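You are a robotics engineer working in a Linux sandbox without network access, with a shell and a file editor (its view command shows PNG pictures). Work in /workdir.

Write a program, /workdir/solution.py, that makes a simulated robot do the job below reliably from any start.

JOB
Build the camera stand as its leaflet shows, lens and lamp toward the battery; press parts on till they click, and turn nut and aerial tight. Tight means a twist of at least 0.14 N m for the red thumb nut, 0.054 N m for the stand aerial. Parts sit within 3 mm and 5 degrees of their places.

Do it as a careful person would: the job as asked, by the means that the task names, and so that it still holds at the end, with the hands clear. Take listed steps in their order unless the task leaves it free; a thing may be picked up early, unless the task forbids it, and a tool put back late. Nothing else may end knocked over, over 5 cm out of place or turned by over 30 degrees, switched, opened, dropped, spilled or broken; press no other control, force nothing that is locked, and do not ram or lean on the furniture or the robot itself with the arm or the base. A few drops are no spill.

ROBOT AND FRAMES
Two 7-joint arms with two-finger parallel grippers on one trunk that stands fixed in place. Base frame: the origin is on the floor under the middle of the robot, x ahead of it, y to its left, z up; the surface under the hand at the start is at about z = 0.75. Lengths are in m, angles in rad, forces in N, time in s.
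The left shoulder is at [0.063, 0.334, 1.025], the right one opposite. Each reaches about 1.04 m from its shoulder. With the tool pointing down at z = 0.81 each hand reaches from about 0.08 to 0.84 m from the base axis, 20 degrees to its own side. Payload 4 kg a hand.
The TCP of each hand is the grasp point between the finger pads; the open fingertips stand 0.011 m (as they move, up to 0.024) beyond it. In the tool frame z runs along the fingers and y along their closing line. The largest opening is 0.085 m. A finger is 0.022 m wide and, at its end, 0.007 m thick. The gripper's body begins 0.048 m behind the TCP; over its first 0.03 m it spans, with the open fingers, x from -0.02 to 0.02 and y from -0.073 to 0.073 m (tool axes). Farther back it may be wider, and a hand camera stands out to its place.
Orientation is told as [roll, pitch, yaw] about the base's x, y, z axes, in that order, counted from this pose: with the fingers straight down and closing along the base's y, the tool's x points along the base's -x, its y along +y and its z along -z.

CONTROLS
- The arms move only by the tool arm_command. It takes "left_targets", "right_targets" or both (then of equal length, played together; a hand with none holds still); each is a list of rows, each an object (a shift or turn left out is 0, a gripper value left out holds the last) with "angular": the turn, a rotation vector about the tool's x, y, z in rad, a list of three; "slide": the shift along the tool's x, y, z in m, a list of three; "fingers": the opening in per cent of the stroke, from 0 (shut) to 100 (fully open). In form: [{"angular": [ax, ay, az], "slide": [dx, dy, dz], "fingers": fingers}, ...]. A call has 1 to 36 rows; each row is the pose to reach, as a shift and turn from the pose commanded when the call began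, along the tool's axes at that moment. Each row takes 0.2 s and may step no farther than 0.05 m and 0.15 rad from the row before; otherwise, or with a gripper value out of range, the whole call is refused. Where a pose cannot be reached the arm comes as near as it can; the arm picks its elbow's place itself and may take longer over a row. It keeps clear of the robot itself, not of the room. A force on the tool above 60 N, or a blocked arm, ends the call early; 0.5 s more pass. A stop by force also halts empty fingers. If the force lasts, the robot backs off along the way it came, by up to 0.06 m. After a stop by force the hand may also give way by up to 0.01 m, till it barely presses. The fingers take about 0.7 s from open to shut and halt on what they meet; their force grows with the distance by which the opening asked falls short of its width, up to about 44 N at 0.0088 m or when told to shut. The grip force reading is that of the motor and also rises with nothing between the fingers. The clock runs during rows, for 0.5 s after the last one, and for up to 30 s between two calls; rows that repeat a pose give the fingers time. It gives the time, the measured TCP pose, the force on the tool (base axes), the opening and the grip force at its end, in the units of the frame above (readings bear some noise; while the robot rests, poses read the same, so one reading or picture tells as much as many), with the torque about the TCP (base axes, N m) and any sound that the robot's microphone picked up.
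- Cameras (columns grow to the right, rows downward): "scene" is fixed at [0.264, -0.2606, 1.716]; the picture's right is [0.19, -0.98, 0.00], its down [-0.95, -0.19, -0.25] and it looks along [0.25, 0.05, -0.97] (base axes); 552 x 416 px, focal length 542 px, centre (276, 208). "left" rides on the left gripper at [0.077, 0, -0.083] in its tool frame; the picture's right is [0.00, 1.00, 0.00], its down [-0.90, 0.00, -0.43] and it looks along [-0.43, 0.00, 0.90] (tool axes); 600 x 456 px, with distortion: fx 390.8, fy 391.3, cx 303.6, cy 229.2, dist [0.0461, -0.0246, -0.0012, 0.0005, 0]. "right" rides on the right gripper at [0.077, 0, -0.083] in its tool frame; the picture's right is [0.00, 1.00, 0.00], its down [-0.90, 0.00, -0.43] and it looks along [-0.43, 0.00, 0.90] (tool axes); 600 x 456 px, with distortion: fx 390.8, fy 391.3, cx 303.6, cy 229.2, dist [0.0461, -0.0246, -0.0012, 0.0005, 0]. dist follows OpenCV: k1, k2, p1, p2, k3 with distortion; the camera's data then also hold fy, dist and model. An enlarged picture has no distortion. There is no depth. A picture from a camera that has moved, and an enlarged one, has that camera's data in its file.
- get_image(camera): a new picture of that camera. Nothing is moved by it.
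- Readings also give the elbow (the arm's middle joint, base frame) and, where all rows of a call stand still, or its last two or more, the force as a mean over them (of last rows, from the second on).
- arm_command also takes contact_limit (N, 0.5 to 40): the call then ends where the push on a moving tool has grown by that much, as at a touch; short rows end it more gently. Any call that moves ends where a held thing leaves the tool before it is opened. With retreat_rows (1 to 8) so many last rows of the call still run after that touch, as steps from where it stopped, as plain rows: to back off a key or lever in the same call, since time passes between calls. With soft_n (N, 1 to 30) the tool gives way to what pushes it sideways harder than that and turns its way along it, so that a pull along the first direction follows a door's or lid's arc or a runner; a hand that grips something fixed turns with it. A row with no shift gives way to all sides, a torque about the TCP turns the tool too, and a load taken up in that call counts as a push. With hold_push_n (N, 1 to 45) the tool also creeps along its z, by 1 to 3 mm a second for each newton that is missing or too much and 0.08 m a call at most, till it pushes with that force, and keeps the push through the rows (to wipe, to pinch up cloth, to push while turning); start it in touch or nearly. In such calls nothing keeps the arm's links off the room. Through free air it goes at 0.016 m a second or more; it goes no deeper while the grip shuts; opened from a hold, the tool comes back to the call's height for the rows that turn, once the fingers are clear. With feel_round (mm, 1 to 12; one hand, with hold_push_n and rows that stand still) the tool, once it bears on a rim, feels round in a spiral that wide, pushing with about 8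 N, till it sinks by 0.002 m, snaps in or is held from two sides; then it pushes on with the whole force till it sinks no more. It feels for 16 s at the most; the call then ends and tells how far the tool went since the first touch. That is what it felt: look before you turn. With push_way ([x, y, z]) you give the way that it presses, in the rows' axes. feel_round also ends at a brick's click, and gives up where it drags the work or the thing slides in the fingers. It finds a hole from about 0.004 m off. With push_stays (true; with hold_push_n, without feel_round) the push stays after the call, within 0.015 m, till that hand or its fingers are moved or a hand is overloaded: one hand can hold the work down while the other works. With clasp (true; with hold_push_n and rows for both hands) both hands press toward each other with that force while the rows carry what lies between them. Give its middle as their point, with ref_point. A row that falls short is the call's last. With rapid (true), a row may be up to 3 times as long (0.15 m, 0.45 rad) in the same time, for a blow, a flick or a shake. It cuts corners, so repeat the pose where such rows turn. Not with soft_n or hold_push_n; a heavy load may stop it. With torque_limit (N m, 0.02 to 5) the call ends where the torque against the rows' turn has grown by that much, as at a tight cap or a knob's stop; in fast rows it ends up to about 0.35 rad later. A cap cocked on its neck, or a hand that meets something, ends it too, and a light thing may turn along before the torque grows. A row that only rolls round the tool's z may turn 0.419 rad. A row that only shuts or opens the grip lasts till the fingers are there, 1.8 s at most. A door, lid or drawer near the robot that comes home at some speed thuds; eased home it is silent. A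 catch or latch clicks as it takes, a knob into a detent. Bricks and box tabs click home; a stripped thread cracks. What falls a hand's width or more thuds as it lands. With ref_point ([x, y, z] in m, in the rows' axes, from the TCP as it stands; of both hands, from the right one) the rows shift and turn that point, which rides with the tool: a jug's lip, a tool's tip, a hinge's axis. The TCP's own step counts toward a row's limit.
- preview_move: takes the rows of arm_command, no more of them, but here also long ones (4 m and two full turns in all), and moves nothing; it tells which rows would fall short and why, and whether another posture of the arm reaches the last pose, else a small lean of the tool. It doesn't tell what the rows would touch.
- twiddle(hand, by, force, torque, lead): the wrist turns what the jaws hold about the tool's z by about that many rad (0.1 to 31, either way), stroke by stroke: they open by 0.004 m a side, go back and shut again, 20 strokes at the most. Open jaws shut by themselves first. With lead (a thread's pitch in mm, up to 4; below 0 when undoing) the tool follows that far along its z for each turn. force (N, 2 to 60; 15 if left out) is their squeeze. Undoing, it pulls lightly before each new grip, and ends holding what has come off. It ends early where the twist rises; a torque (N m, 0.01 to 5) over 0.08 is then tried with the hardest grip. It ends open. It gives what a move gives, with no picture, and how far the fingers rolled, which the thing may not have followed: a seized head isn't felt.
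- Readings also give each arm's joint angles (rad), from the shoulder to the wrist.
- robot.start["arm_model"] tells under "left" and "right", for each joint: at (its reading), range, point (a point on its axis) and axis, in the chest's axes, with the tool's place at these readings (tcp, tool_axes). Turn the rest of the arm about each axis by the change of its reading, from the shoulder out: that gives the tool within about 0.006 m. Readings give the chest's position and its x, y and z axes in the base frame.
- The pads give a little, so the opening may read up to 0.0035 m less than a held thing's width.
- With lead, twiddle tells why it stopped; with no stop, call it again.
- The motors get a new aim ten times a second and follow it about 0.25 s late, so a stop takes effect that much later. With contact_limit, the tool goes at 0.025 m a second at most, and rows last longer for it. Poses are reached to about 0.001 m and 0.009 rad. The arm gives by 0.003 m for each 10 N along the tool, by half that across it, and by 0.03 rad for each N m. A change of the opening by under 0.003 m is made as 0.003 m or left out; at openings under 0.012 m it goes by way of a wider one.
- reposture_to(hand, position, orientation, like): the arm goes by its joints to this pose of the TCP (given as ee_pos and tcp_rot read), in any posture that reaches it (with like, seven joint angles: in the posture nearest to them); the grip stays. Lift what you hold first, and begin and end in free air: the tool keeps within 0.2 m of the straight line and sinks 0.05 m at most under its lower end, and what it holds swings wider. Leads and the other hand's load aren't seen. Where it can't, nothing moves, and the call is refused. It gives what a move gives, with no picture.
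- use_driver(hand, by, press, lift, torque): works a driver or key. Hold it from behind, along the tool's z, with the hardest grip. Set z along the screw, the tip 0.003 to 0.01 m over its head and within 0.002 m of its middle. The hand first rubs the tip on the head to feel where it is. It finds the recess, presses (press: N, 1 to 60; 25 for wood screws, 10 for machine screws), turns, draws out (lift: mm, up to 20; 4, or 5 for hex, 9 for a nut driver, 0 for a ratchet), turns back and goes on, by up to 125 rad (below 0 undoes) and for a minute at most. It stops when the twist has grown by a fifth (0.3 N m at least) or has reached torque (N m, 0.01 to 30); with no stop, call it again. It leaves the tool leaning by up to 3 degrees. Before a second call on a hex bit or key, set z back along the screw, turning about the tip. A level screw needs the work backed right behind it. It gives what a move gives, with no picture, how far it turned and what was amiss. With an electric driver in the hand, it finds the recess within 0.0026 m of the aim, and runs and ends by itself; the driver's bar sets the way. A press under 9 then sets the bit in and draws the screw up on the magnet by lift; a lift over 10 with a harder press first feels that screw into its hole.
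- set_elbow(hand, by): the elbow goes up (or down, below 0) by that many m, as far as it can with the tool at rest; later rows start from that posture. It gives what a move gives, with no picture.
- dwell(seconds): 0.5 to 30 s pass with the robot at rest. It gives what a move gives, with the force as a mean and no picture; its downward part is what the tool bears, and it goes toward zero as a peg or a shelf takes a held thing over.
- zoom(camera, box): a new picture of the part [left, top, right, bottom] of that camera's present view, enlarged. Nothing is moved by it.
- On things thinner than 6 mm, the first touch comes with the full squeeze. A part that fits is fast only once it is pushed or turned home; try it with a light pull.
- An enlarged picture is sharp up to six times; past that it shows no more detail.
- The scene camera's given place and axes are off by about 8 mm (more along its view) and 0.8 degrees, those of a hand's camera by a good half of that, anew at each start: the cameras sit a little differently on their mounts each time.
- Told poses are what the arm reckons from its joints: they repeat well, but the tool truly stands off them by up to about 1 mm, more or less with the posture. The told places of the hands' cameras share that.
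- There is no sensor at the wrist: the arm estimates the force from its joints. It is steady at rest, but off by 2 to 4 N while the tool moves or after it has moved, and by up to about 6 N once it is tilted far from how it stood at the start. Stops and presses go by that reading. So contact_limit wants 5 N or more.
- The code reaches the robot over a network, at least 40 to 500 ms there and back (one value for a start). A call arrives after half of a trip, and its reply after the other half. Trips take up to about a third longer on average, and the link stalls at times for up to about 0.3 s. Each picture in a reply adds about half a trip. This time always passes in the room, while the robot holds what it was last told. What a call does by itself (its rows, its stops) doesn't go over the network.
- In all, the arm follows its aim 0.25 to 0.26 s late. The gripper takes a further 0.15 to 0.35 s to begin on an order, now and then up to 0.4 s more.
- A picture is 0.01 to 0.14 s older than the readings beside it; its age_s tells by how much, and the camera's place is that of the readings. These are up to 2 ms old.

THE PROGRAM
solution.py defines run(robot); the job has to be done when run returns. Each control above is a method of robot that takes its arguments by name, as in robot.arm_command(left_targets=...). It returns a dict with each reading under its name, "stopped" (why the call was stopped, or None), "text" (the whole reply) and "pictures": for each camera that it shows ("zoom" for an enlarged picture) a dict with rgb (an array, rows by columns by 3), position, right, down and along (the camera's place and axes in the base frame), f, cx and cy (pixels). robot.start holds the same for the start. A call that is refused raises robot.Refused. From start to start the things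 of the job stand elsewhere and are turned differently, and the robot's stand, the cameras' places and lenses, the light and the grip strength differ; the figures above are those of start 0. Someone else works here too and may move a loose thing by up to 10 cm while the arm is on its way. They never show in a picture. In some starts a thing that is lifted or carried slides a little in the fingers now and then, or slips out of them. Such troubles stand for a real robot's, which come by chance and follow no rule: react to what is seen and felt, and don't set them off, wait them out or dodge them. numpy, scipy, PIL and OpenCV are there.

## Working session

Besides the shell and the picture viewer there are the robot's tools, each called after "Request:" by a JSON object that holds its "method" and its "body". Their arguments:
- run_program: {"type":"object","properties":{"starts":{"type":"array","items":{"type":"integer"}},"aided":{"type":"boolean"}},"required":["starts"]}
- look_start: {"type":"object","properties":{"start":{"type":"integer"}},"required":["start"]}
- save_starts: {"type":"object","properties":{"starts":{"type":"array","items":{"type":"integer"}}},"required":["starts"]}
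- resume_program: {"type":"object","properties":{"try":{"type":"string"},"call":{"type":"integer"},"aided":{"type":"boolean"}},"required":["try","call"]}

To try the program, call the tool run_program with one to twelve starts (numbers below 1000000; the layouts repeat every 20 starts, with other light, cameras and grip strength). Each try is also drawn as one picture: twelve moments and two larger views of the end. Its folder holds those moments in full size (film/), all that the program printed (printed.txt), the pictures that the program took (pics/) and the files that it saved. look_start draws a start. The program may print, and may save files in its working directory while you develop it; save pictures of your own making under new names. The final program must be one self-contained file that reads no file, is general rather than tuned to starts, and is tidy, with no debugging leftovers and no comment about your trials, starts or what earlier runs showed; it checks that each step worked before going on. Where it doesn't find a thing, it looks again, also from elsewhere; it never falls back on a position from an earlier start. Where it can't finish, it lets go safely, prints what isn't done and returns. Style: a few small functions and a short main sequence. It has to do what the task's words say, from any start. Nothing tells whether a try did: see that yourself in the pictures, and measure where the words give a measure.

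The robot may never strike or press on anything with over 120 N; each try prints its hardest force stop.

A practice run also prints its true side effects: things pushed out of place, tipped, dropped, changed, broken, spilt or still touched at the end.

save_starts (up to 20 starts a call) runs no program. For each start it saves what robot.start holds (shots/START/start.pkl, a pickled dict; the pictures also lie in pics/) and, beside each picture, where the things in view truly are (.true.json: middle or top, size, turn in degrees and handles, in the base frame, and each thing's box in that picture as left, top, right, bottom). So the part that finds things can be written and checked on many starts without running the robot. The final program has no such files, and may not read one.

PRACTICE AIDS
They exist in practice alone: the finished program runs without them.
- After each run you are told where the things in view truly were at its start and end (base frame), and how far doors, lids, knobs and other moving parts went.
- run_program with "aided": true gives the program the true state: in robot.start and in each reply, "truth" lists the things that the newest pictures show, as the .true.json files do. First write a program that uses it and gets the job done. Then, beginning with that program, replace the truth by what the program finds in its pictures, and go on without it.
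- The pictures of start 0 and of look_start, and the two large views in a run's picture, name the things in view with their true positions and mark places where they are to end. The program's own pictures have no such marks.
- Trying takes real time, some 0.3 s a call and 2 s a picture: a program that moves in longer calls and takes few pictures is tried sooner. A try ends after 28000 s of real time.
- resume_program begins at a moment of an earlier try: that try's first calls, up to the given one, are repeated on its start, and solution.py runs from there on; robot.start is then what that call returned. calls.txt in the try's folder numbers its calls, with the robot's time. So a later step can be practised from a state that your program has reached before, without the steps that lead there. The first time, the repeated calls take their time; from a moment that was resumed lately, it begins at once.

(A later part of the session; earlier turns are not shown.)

```bash
cd /workdir && ls && cat runs/012_start0/printed.txt | cut -c1-400 | head -120 && cat runs/012_start0/calls.txt | cut -c1-200 | head -80
```

```text
dev
pics
runs
shots
solution.py
src
start0
tmp
== battery 0.0
 move 1.4 0 0 [ 449.1 -517.8  758. ]
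  travel top 1067.0  [1.3 0.5] dq 0.28 
  see battery [ 0.1  0.  -0.2] [-0. -0.  0.] 0.98
  gripped [ 0. -0.  0.] F [-0.9, 0.6, 0.8] M [0.13, -0.06, 0.26] w 40.0 43.2  
  travel top 801.0  [0.8 0.4] dq 0.39 
  see battery [-0.1 -0.6  0.1] [-1.2  0.1  0. ] 1.0
  down [-0.  -0.4  0.2] F [-0.4, 0.0, 0.5] M [0.02, -0.03, 0.18] w 40.0 43.8 stopped in row 6 (right hand): the force on the tool changed by as much as was asked; the commanded pose now lies on the row's line, as far along as the tool got 
 move 0.0 55 -35 [ 440. -540.  750.]
  travel top 840.0 stopped in row 5 (right hand): the arm was blocked; the commanded pose is now the measured one [106.9  31.8] dq 0.64 
  see battery [-0.2  0.   0. ] [-0.   0.1  0. ] 1.0
  gripped [ 0.  0. -0.] F [-1.2, 0.5, -0.7] M [0.19, -0.19, 0.11] w 0.0 34.9  {'hardest press of base, trunk or arm so far': '57 N', 'stops so far': 9}
  travel top 867.0 stopped in row 5 (right hand): the arm was blocked; the commanded pose is now the measured one [140.9  63.4] dq 0.61 
  see battery [-0.  0.  0.] [0. 0. 0.] 0.0
  down [-60.1  29.9  98.7] F [-1.1, -1.0, 0.4] M [-0.07, -0.32, -0.06] w 0.0 35.5 stopped in row 4 (right hand): the arm was blocked; the commanded pose is now the measured one {'hardest press of base, trunk or arm so far': '57 N', 'stops so far': 16}
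 mount 0.2 40
  travel top 892.0  [0.5 0.3] dq 0.46 
  see battery [1.2 0.1 0. ] [-0.  -0.   0.3] 0.26
  gripped [ 0.  -0.   0.1] F [-1.2, 1.2, 0.0] M [-0.27, -0.21, 0.27] w 0.0 35.9  {'hardest press of base, trunk or arm so far': '57 N', 'stops so far': 17}
  travel top 867.0  [0.7 0.2] dq 0.04 
  see battery [0.4 3.4 0. ] [ 3.1 -0.   0.1] 0.35
  see foot [-0.1 -0.1 -0. ] [ 0.   0.  -0.1] 0.92
  above [ 0.4 -0.2 19.1] F [-0.3, 1.5, 0.1] M [-0.37, -0.02, 0.12] w 0.0 35.0  {'hardest press of base, trunk or arm so far': '57 N', 'stops so far': 17}
  touch [-0.3  0.4 -2.7] F [-0.8, 0.4, 1.7] M [0.03, -0.18, 0.2] w 0.0 35.5  {'hardest press of base, trunk or arm so far': '57 N', 'stops so far': 17}
  push15 [-0.5  0.3 -7.1] F [-3.3, -0.2, 14.3] M [0.07, -0.08, 0.24] w 0.0 35.0  {'hardest press of base, trunk or arm so far': '57 N', 'stops so far': 17}
  push30 [-0.5  0.3 -7.1] F [-7.1, -1.1, 30.4] M [0.13, 0.11, 0.25] w 0.0 35.2  {'hardest press of base, trunk or arm so far': '57 N', 'stops so far': 17}
  push42 [-0.5  0.3 -7.1] F [-8.9, -1.5, 41.0] M [0.19, 0.41, 0.25] w 0.0 35.7  {'hardest press of base, trunk or arm so far': '57 N', 'stops so far': 17}
  open [-0.5  1.1 -6.1] F [-0.6, 1.4, -0.1] M [-0.16, -0.1, 0.15] w 58.0 0.0  {'hardest press of base, trunk or arm so far': '57 N', 'stops so far': 17}
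  see battery [-0.5 -3.9 -0.8] [-4.3  0.2  0. ] 0.51
  left  F [0.7, 0.5, -0.8] M [-0.09, 0.05, 0.15] w 58.0 0.2  {'hardest press of base, trunk or arm so far': '57 N', 'stops so far': 17}
== aerial 102.4
 mount 0.5 13
  travel top 887.0  [0.5 0.3] dq 0.06 
  see aerial [ 0.4  0.  -0. ] [  0.    0.  -29.9] 0.86
  gripped [ 0.  0. -0.] F [-0.2, 0.5, 1.0] M [-0.02, -0.1, 0.14] w 12.2 43.4  {'hardest press of base, trunk or arm so far': '57 N', 'stops so far': 17}
  travel top 904.0  [0.4 0.3] dq 0.38 
  see aerial [-0.2  0.1 -0.1] [-0.1  1.   0. ] 0.8
  see foot [ 0.2 -0.2 -0. ] [-0.   0.   0.4] 0.66
  above [-0.8  0.2 10.9] F [-0.4, 0.7, -0.2] M [0.11, -0.04, 0.0] w 12.2 43.6  {'hardest press of base, trunk or arm so far': '57 N', 'stops so far': 17}
  touch [-0.1 -0.5  3.3] F [-1.0, -0.6, 0.5] M [0.12, -0.1, 0.12] w 12.2 43.8 stopped in row 9 (right hand): the force on the tool changed by as much as was asked; the commanded pose now lies on the row's line, as far along as the tool got {'hardest press of base, trunk or arm so far': '57 N', 'stops so far': 17}
  twiddle [0.4 0.  1.8] F [-1.2, 0.4, 0.6] M [-0.09, -0.17, 0.08] w 18.7 0.0  {'hardest press of base, trunk or arm so far': '57 N', 'stops so far': 17, 'fingers rolled': 14.835, 'strokes': 6}
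182.5 t: 182.5 strokes: 6
  twiddle [-0.6 -0.8  0.5] F [-0.4, 0.1, -0.1] M [0.14, -0.07, 0.18] w 18.7 0.1 the twist at the wrist rose to the torque asked for {'hardest press of base, trunk or arm so far': '57 N', 'stops so far': 17, 'fingers rolled': 3.368, 'strokes': 4}
218.1 t: 218.1 stopped: the twist at the wrist rose to the torque asked for
  open [-0.6 -0.8  0.5] F [-0.3, 0.0, -0.2] M [0.17, -0.06, 0.18] w 31.0 0.1  {'hardest press of base, trunk or arm so far': '57 N', 'stops so far': 17}
  see aerial [-0.5 -0.1  0.4] [-0.1  0.5  0. ] 0.8
  left  F [-0.4, 0.6, 0.5] M [0.03, -0.04, 0.03] w 31.0 0.1  {'hardest press of base, trunk or arm so far': '57 N', 'stops so far': 17}
1 5.2 s arm_command
2 6.9 s arm_command
3 11.2 s arm_command
4 12.9 s arm_command
5 14.0 s arm_command
6 15.0 s arm_command
7 16.0 s arm_command
8 16.1 s zoom
9 19.6 s arm_command
10 21.5 s arm_command
11 22.5 s arm_command
12 26.8 s arm_command
13 27.8 s arm_command
14 28.8 s arm_command
15 29.8 s arm_command
16 29.9 s zoom
17 31.1 s arm_command
18 33.0 s arm_command
19 34.2 s arm_command
20 35.4 s arm_command
21 36.3 s arm_command
22 37.9 s arm_command
23 38.9 s arm_command
24 39.9 s arm_command
25 41.6 s arm_command
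26 42.8 s reposture_to
27 42.9 s zoom
28 44.9 s arm_command
29 46.0 s arm_command
30 47.7 s arm_command
31 48.8 s arm_command
32 50.4 s arm_command
33 51.4 s arm_command
34 55.6 s arm_command
35 57.2 s arm_command
36 58.2 s arm_command
37 59.1 s arm_command
38 60.1 s arm_command
39 61.1 s reposture_to
40 61.2 s zoom
41 62.2 s arm_command
42 63.6 s arm_command
43 65.2 s arm_command
44 66.2 s arm_command
45 67.1 s arm_command
46 71.3 s arm_command
47 72.7 s arm_command
48 73.8 s arm_command
49 73.9 s zoom
50 77.4 s arm_command
51 79.2 s arm_command
52 80.2 s arm_command
53 84.3 s arm_command
54 85.3 s arm_command
55 85.5 s zoom
56 85.7 s zoom
57 86.8 s arm_command
58 87.8 s arm_command
59 88.8 s arm_command
60 92.0 s arm_command
61 94.2 s arm_command
62 96.5 s arm_command
63 98.7 s arm_command
64 101.2 s arm_command
65 102.4 s arm_command
66 102.5 s zoom
67 104.1 s arm_command
68 106.6 s arm_command
69 106.7 s zoom
70 110.2 s arm_command
71 111.7 s arm_command
72 112.7 s arm_command
73 116.3 s arm_command
74 117.3 s arm_command
75 117.5 s zoom
76 117.6 s zoom
77 118.8 s arm_command
78 119.8 s arm_command
79 122.1 s arm_command
80 182.5 s twiddle
```

```bash
cd /workdir && cat src/1_geometry.py src/2_shapes.py src/3_sight.py src/4_search.py
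```

```text
import collections
import itertools

import cv2
import numpy as np
from scipy.spatial.transform import Rotation

# ---------------------------------------------------------------- geometry
# Poses are 4 x 4 matrices. Lengths are in millimetres throughout; only the calls to the robot use metres.

TABLE = 750.0
inv = np.linalg.inv


def pose(shift=(0, 0, 0), turn=(0, 0, 0)):
    T = np.eye(4)
    T[:3, :3] = cv2.Rodrigues(np.array(turn, float))[0]
    T[:3, 3] = shift
    return T


def at(x=0.0, y=0.0, z=0.0):
    return pose((x, y, z))


def rx(degrees):
    return pose(turn=(np.radians(degrees), 0, 0))


def ry(degrees):
    return pose(turn=(0, np.radians(degrees), 0))


def rz(degrees):
    return pose(turn=(0, 0, np.radians(degrees)))


def turn_of(T):
    return Rotation.from_matrix(T[:3, :3]).as_rotvec()


def apply(T, points):
    """The points (n x 3) as seen from outside the frame T, or outside each of a stack of frames."""
    return points @ np.swapaxes(T[..., :3, :3], -1, -2) + T[..., None, :3, 3]


def unit(v):
    return v / np.maximum(np.linalg.norm(v, axis=-1, keepdims=True), 1e-12)


def gap(A, B):
    """The distance (mm) and the angle (degrees) between two poses."""
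    return np.linalg.norm(A[:3, 3] - B[:3, 3]), np.degrees(np.linalg.norm(turn_of(inv(A) @ B)))


def wrap(angle):
    return (angle + np.pi) % (2 * np.pi) - np.pi


def heading(T):
    """The compass direction (rad) of a tool's closing line."""
    return np.arctan2(-T[0, 1], T[1, 1])


HERE = np.eye(4)
DOWN = ry(180)


# ---------------------------------------------------------------- shapes

def rect(width, depth):
    return np.array([[1, -1], [1, 1], [-1, 1], [-1, -1]]) * [width / 2, depth / 2]


def ring(diameter, sides=24):
    angles = (np.arange(sides) + 0.5) * 2 * np.pi / sides
    return np.c_[np.cos(angles), np.sin(angles)] * diameter / 2


class Solid:
    """A convex body between a lower and an upper outline. Without height it is a mark drawn on a face."""

    def __init__(self, lower, upper, z0, z1, colour, place, bevel=0.0):
        count = len(lower)
        low, high = apply(place, np.c_[lower, [z0] * count]), apply(place, np.c_[upper, [z1] * count])
        next_low, next_high = np.roll(low, -1, 0), np.roll(high, -1, 0)
        up = np.tile(place[:3, 2], (count, 1))
        self.flat, self.colour, self.bevel, self.corners = z0 == z1, colour, bevel, np.r_[low, high]
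        side = up if self.flat else unit(np.cross(next_low - low, high - low))
        self.normals = np.r_[side, up[:1], -up[:1]]
        self.offsets = (self.normals * np.r_[low, high[:1], low[:1]]).sum(1)
        self.edges = [(high, next_high, side, up, count < 13 or (side[0] @ up[0]) < 0.3 or self.flat)]
        if not self.flat:
            self.edges += [(low, next_low, side, -up, count < 13 or (side[0] @ up[0]) > -0.3),
                           (low, high, np.roll(side, 1, 0), side, count < 9)]

    def entry(self, points, rays):
        """How far each ray runs until it enters the body; infinity where it misses."""
        rate = rays @ self.normals.T
        run = (self.offsets - 0.05 - points @ self.normals.T) / np.where(np.abs(rate) < 1e-9, 1e-9, rate)
        enter, leave = np.where(rate < 0, run, -1e9).max(1), np.where(rate >= 0, run, 1e9).min(1)
        return np.where(leave > np.maximum(enter, 0.2), enter, np.inf)


def box(width, depth, z0, z1, colour=None, place=HERE, bevel=0.7):
    return Solid(rect(width, depth), rect(width, depth), z0, z1, colour, place, bevel)


def rod(lower, upper, z0, z1, colour=None, place=HERE, sides=24):
    return Solid(ring(lower, sides), ring(upper, sides), z0, z1, colour, place)


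def mark(outline, place, colour=None):
    return Solid(outline, outline, 0, 0, colour, place)


class Shape:
    """Solids and marks, with sample points along all their edges."""

    def __init__(self, *pieces, spacing=1.5):
        self.pieces = pieces
        self.solids = [piece for piece in pieces if not piece.flat]
        self.corners = np.vstack([solid.corners for solid in self.solids])
        self.middle = (self.corners.min(0) + self.corners.max(0)) / 2
        samples = []
        for piece in pieces:
            for starts, ends, first, second, sharp in piece.edges:
                for a, b, n1, n2 in zip(starts, ends, first, second):
                    count = max(1, int(np.linalg.norm(b - a) / spacing))
                    samples += [np.r_[a + (i + 0.5) / count * (b - a), unit(b - a), n1, n2, piece.bevel, sharp]
                                for i in range(count)]
        self.samples = np.array(samples)

    def hides(self, points, eye):
        rays, reach = unit(eye - points), np.linalg.norm(eye - points, axis=1)
        return np.any([solid.entry(points, rays) < reach for solid in self.solids], axis=0)

    def contour(self, eye):
        """The edge points that show from the eye, and the edges' directions there."""
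        points, along, n1, n2, bevel, sharp = np.split(self.samples, [3, 6, 9, 12, 13], axis=1)
        rays = unit(eye - points)
        front1, front2 = (rays * n1).sum(1) > 0, (rays * n2).sum(1) > 0
        rim = front1 != front2
        shown = rim | (front1 & front2 & (sharp[:, 0] > 0))
        shown[shown] = ~self.hides(points[shown], eye)
        out, across = n1 + n2, unit(np.cross(rays, along))
        across *= np.sign((across * out).sum(1))[:, None]
        rounded = points + bevel * (np.where(rim[:, None], across, unit(out)) - out)
        return rounded[shown], along[shown]


# Each part stands upright in its own frame: the origin is in its underside and its front looks along -y.
FRONT = rx(90)
SHAPES = {
    "foot": Shape(box(150, 110, 1.2, 20, "grey", bevel=3),
                  box(36, 36, 20, 39.7, "grey", at(0, 20)), mark(rect(27.5, 27.5), at(0, 20, 39.7), "black"),
                  box(48.8, 24.8, 20, 35.7, "black", at(0, -36)), mark(rect(43.5, 19.6), at(0, -36, 35.7), "black"),
                  rod(5.6, 5.6, 20, 27.3, "brass", at(58, -36)), spacing=2.5),
    "battery": Shape(box(40, 16, 0, 48, "blue", bevel=1), mark(rect(32, 20.4), at(0, -8, 31.8) @ FRONT, "white")),
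    "aerial": Shape(rod(13, 13, 0, 12, "brass"), rod(13, 13, 12, 30, "black"), rod(13, 8, 30, 74, "black")),
    "column": Shape(box(24, 24, 0, 85, "steel"), box(14, 14, 85, 94, "steel"), rod(6, 6, 94, 109, "steel")),
    "bridge": Shape(box(164, 30, 0, 9.5, "black"), mark(rect(14.7, 14.7), at(0, 0, 9.5)),
                    box(17.6, 10.4, 9.5, 18.3, "white", at(-58)), box(17.6, 10.4, 9.5, 18.3, "white", at(58))),
    "nut": Shape(rod(17.5, 17.5, 0, 3.2, "red"), rod(26.6, 26.6, 3.2, 13.6, "red", sides=12),
                 mark(ring(6.6), at(0, 0, 13.6)), spacing=1),
    "camera": Shape(box(42, 30, 0, 10, "white"), box(42, 30, 10, 32, "white"), box(42, 30, 32, 48, "white"),
                    rod(24, 24, 0, 7, "black", at(0, -15, 24) @ FRONT),
                    mark(ring(6.4), at(0, 0, 48)), mark(ring(6.7), at(13, 6, 48), "black"),
                    mark(rect(21, 13.5), rx(180))),
    "lamp": Shape(box(50, 26, 0, 10, "black"), box(50, 26, 10, 52, "black"), box(50, 6, 0, 10, "black", at(0, -16)),
                  box(5, 6, 10, 46, "black", at(-22.5, -16)), box(5, 6, 10, 46, "black", at(22.5, -16)),
                  mark(rect(21, 13.5), rx(180))),
    "filter": Shape(box(42, 4, 0, 54, "orange", bevel=0.3)),
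    "microphone": Shape(rod(3.4, 3.4, 1, 14, "brass"), rod(13, 13, 14, 40, "steel"), rod(13, 20.7, 40, 43.1, "black"),
                        rod(20.7, 20.7, 43.1, 56.7, "black"), rod(20.7, 15, 56.7, 60, "black"), spacing=1),
    "rack": Shape(box(180, 40, 0, 20, "grey"), spacing=3),
}


# ---------------------------------------------------------------- pictures

MOUNT = at(77.5, -0.9, -83.5) @ ry(-25.47) @ rz(90)


def fingertip(opening):
    """How far the fingertips stand beyond the TCP."""
    return np.sqrt(57.0 ** 2 - (opening / 2 - 5.5) ** 2) - 32.5


def hand_boxes(opening):
    """The hand as boxes in the tool frame: width, depth, lowest z, highest z, and x, y of the middle."""
    tip, half = fingertip(opening), opening / 2
    boxes = [(40, 84, -100, -48, 0, 0), (76, 76, -300, -98, 0, 0), (24, 38, -118, -81, -44, 0),
             (36, 32, -113, -83, 79, 0), (40, 90, -162, -141, 57, 0)]
    for side in (-1, 1):
        boxes += [(22, 7, tip - 38, tip, 0, side * (half + 3.5)), (20, 7, tip - 42, tip - 6, 0, side * (half + 10.5)),
                  (30, 31, tip - 60, tip - 39, 0, side * (half + 16.5)), (40, 50, -90, tip - 60, 0, side * 49)]
    return boxes


class View:
    """A picture from the hand camera, free of distortion. `correction` takes the told camera pose to the true one."""

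    correction = HERE

    def __init__(self, picture, opening):
        self.rgb, self.f, self.centre = picture["rgb"], picture["f"], np.array([picture["cx"], picture["cy"]])
        if "dist" in picture:
            lens = np.array([[self.f, 0, picture["cx"]], [0, picture["fy"], picture["cy"]], [0, 0, 1]])
            ideal = np.array([[self.f, 0, picture["cx"]], [0, self.f, picture["cy"]], [0, 0, 1]])
            maps = cv2.initUndistortRectifyMap(lens, np.array(picture["dist"]), None, ideal,
                                               self.rgb.shape[1::-1], cv2.CV_32FC1)
            self.rgb = cv2.remap(self.rgb, *maps, cv2.INTER_LINEAR, borderMode=cv2.BORDER_REPLICATE)
        axes = Rotation.from_matrix(np.array([picture["right"], picture["down"], picture["along"]]).T)
        self.told = pose(1000 * np.array(picture["position"]), axes.as_rotvec())
        self.tool = self.told @ inv(MOUNT)
        self.tone = cv2.GaussianBlur(np.log(self.rgb.astype(np.float32) + 25), (0, 0), 0.8)
        self.fingers = Shape(*[box(w + 2, d + 2, z0, z1 + 1, place=at(x, y))
                               for w, d, z0, z1, x, y in hand_boxes(opening)[5:]], spacing=1e3)

    @property
    def camera(self):
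        return self.told @ View.correction

    def pixels(self, seen):
        """Where points given in the camera's frame fall in the picture."""
        return self.centre + self.f * seen[..., :2] / np.maximum(seen[..., 2:], 1)

    def within(self, pixels):
        return ((pixels > 3) & (pixels < np.array(self.rgb.shape[1::-1]) - 4)).all(-1)

    def nearest_edges(self, pixels, normals, reach):
        """For each pixel the offset of the likeliest edge along its normal, and that edge's contrast."""
        steps = np.arange(-reach - 2, reach + 3)
        profile = 0
        for aside in (-2, 0, 2):
            line = (pixels + aside * normals[:, ::-1] * [1, -1])[:, None] + steps[:, None] * normals[:, None]
            profile = profile + cv2.remap(self.tone, line.astype(np.float32), None, cv2.INTER_LINEAR,
                                          borderMode=cv2.BORDER_REPLICATE) / 3
        slope, steps = np.linalg.norm(profile[:, 2:] - profile[:, :-2], axis=2), steps[2:-2]
        before, here, after = slope[:, :-2], slope[:, 1:-1], slope[:, 2:]
        merit = np.where((here >= before) & (here > after), here / (here + 0.15), 0) * np.exp(-(steps / reach) ** 2)
        best = np.arange(len(pixels)), merit.argmax(1)
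        bend = np.minimum(before[best] - 2 * here[best] + after[best], -1e-6)
        offsets = steps[best[1]] + np.clip((before[best] - after[best]) / bend / 2, -0.5, 0.5)
        return offsets, np.where(merit[best] > 0, here[best], 0)

    def match(self, shape, T, reach, blockers=()):
        """Pairs the shape's contour with edges in the picture up to `reach` mm off.

        Gives the contour points (camera frame), the way each is measured, how far off it is (mm) and the contrast.
        """
        camera = self.camera
        points, along = shape.contour((inv(T) @ camera)[:3, 3])
        into = inv(camera) @ T
        seen = apply(into, points)
        shown = self.within(self.pixels(seen))
        for other, place in [(self.fingers, self.tool), *blockers]:
            eye = (inv(place) @ camera)[:3, 3]
            shown[shown] = ~other.hides(apply(inv(place) @ T, points[shown]), eye)
        if not shown.any():
            return np.zeros((0, 3)), np.zeros((0, 3)), np.zeros(0), np.zeros(0)
        seen, along = seen[shown], along[shown] @ into[:3, :3].T
        normals = unit(self.pixels(seen + 0.1 * along) - self.pixels(seen))[:, ::-1] * [1, -1]
        scale = self.f / seen[:, 2]
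        offsets, contrast = self.nearest_edges(self.pixels(seen), normals, max(2, round(reach * scale.mean())))
        ways = np.c_[normals, -(normals * seen[:, :2]).sum(1) / seen[:, 2]]
        return seen, ways, offsets / scale, contrast


ON_TABLE = (30, 30, 0.01, 0.01, 0.01, 500)
FINE = (3, 2, 1.5, 1, 0.7, 0.7)
COARSE = (8, 6, 4) + FINE


def fit(views, shape, T, freedom=ON_TABLE, frame=None, reaches=FINE, blockers=(), calibrate=False):
    """Moves the pose T until the shape's contour lies on the edges in all views.

    `freedom` is how far it may be expected to shift (mm) and turn (mrad) along the axes of `frame`.
    With `calibrate` the camera's place on the hand is fitted too. Gives the pose and the share of contour found.
    """
    frame = pose(T[:3, 3]) if frame is None else frame
    stiffness = np.diag(0.2 / np.r_[freedom, (5, 5, 5, 8, 8, 8) if calibrate else [1e-6] * 6] ** 2)
    first, mounted, total, found = T, View.correction, np.zeros(12), 0.0
    for reach in reaches:
        slopes, misses, contrasts = [], [], []
        for view in views:
            seen, ways, off, contrast = view.match(shape, T, reach, blockers)
            into = inv(frame) @ view.camera
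            local, local_ways = apply(into, seen), ways @ into[:3, :3].T
            slopes.append(np.c_[local_ways, np.cross(local, local_ways) / 1000, -ways, -np.cross(seen, ways) / 1000])
            misses.append(off)
            contrasts.append(contrast)
        J, miss, contrast = np.vstack(slopes), np.concatenate(misses), np.concatenate(contrasts)
        if len(miss) < 12:
            return first, 0.0
        step = np.zeros(12)
        for _ in range(5):
            weight = (contrast / (contrast + 0.1)) ** 2 / (1 + (3 * (miss - J @ step) / reach) ** 2) ** 2
            step = np.linalg.solve(J.T @ (J * weight[:, None]) + stiffness, J.T @ (weight * miss) - stiffness @ total)
        total += step
        T = frame @ pose(total[:3], total[3:6] / 1000) @ inv(frame) @ first
        if calibrate:
            View.correction = mounted @ pose(total[6:9], total[9:] / 1000)
        found = np.mean(np.minimum(contrast / 0.08, 1) ** 2 * (np.abs(miss - J @ step) < 0.6 * reach))
    return T, found


# ---------------------------------------------------------------- finding things

CELL, CORNER, MAP = 2.5, np.array([100.0, -850.0]), (360, 460)


def cells(points):
    """The map's row and column under each point."""
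    index = np.clip(np.round((points[..., :2] - CORNER) / CELL).astype(int), 0, np.array(MAP) - 1)
    return index[..., 0], index[..., 1]


def disc(radius):
    return cv2.getStructuringElement(cv2.MORPH_ELLIPSE, (2 * round(radius / CELL) + 1,) * 2)


def footprint(points):
    """A map that is 1 inside the points' outline."""
    outline = cv2.convexHull(np.stack(cells(points)[::-1], -1).astype(np.int32))
    return cv2.fillConvexPoly(np.zeros(MAP, np.uint8), outline, 1)
```

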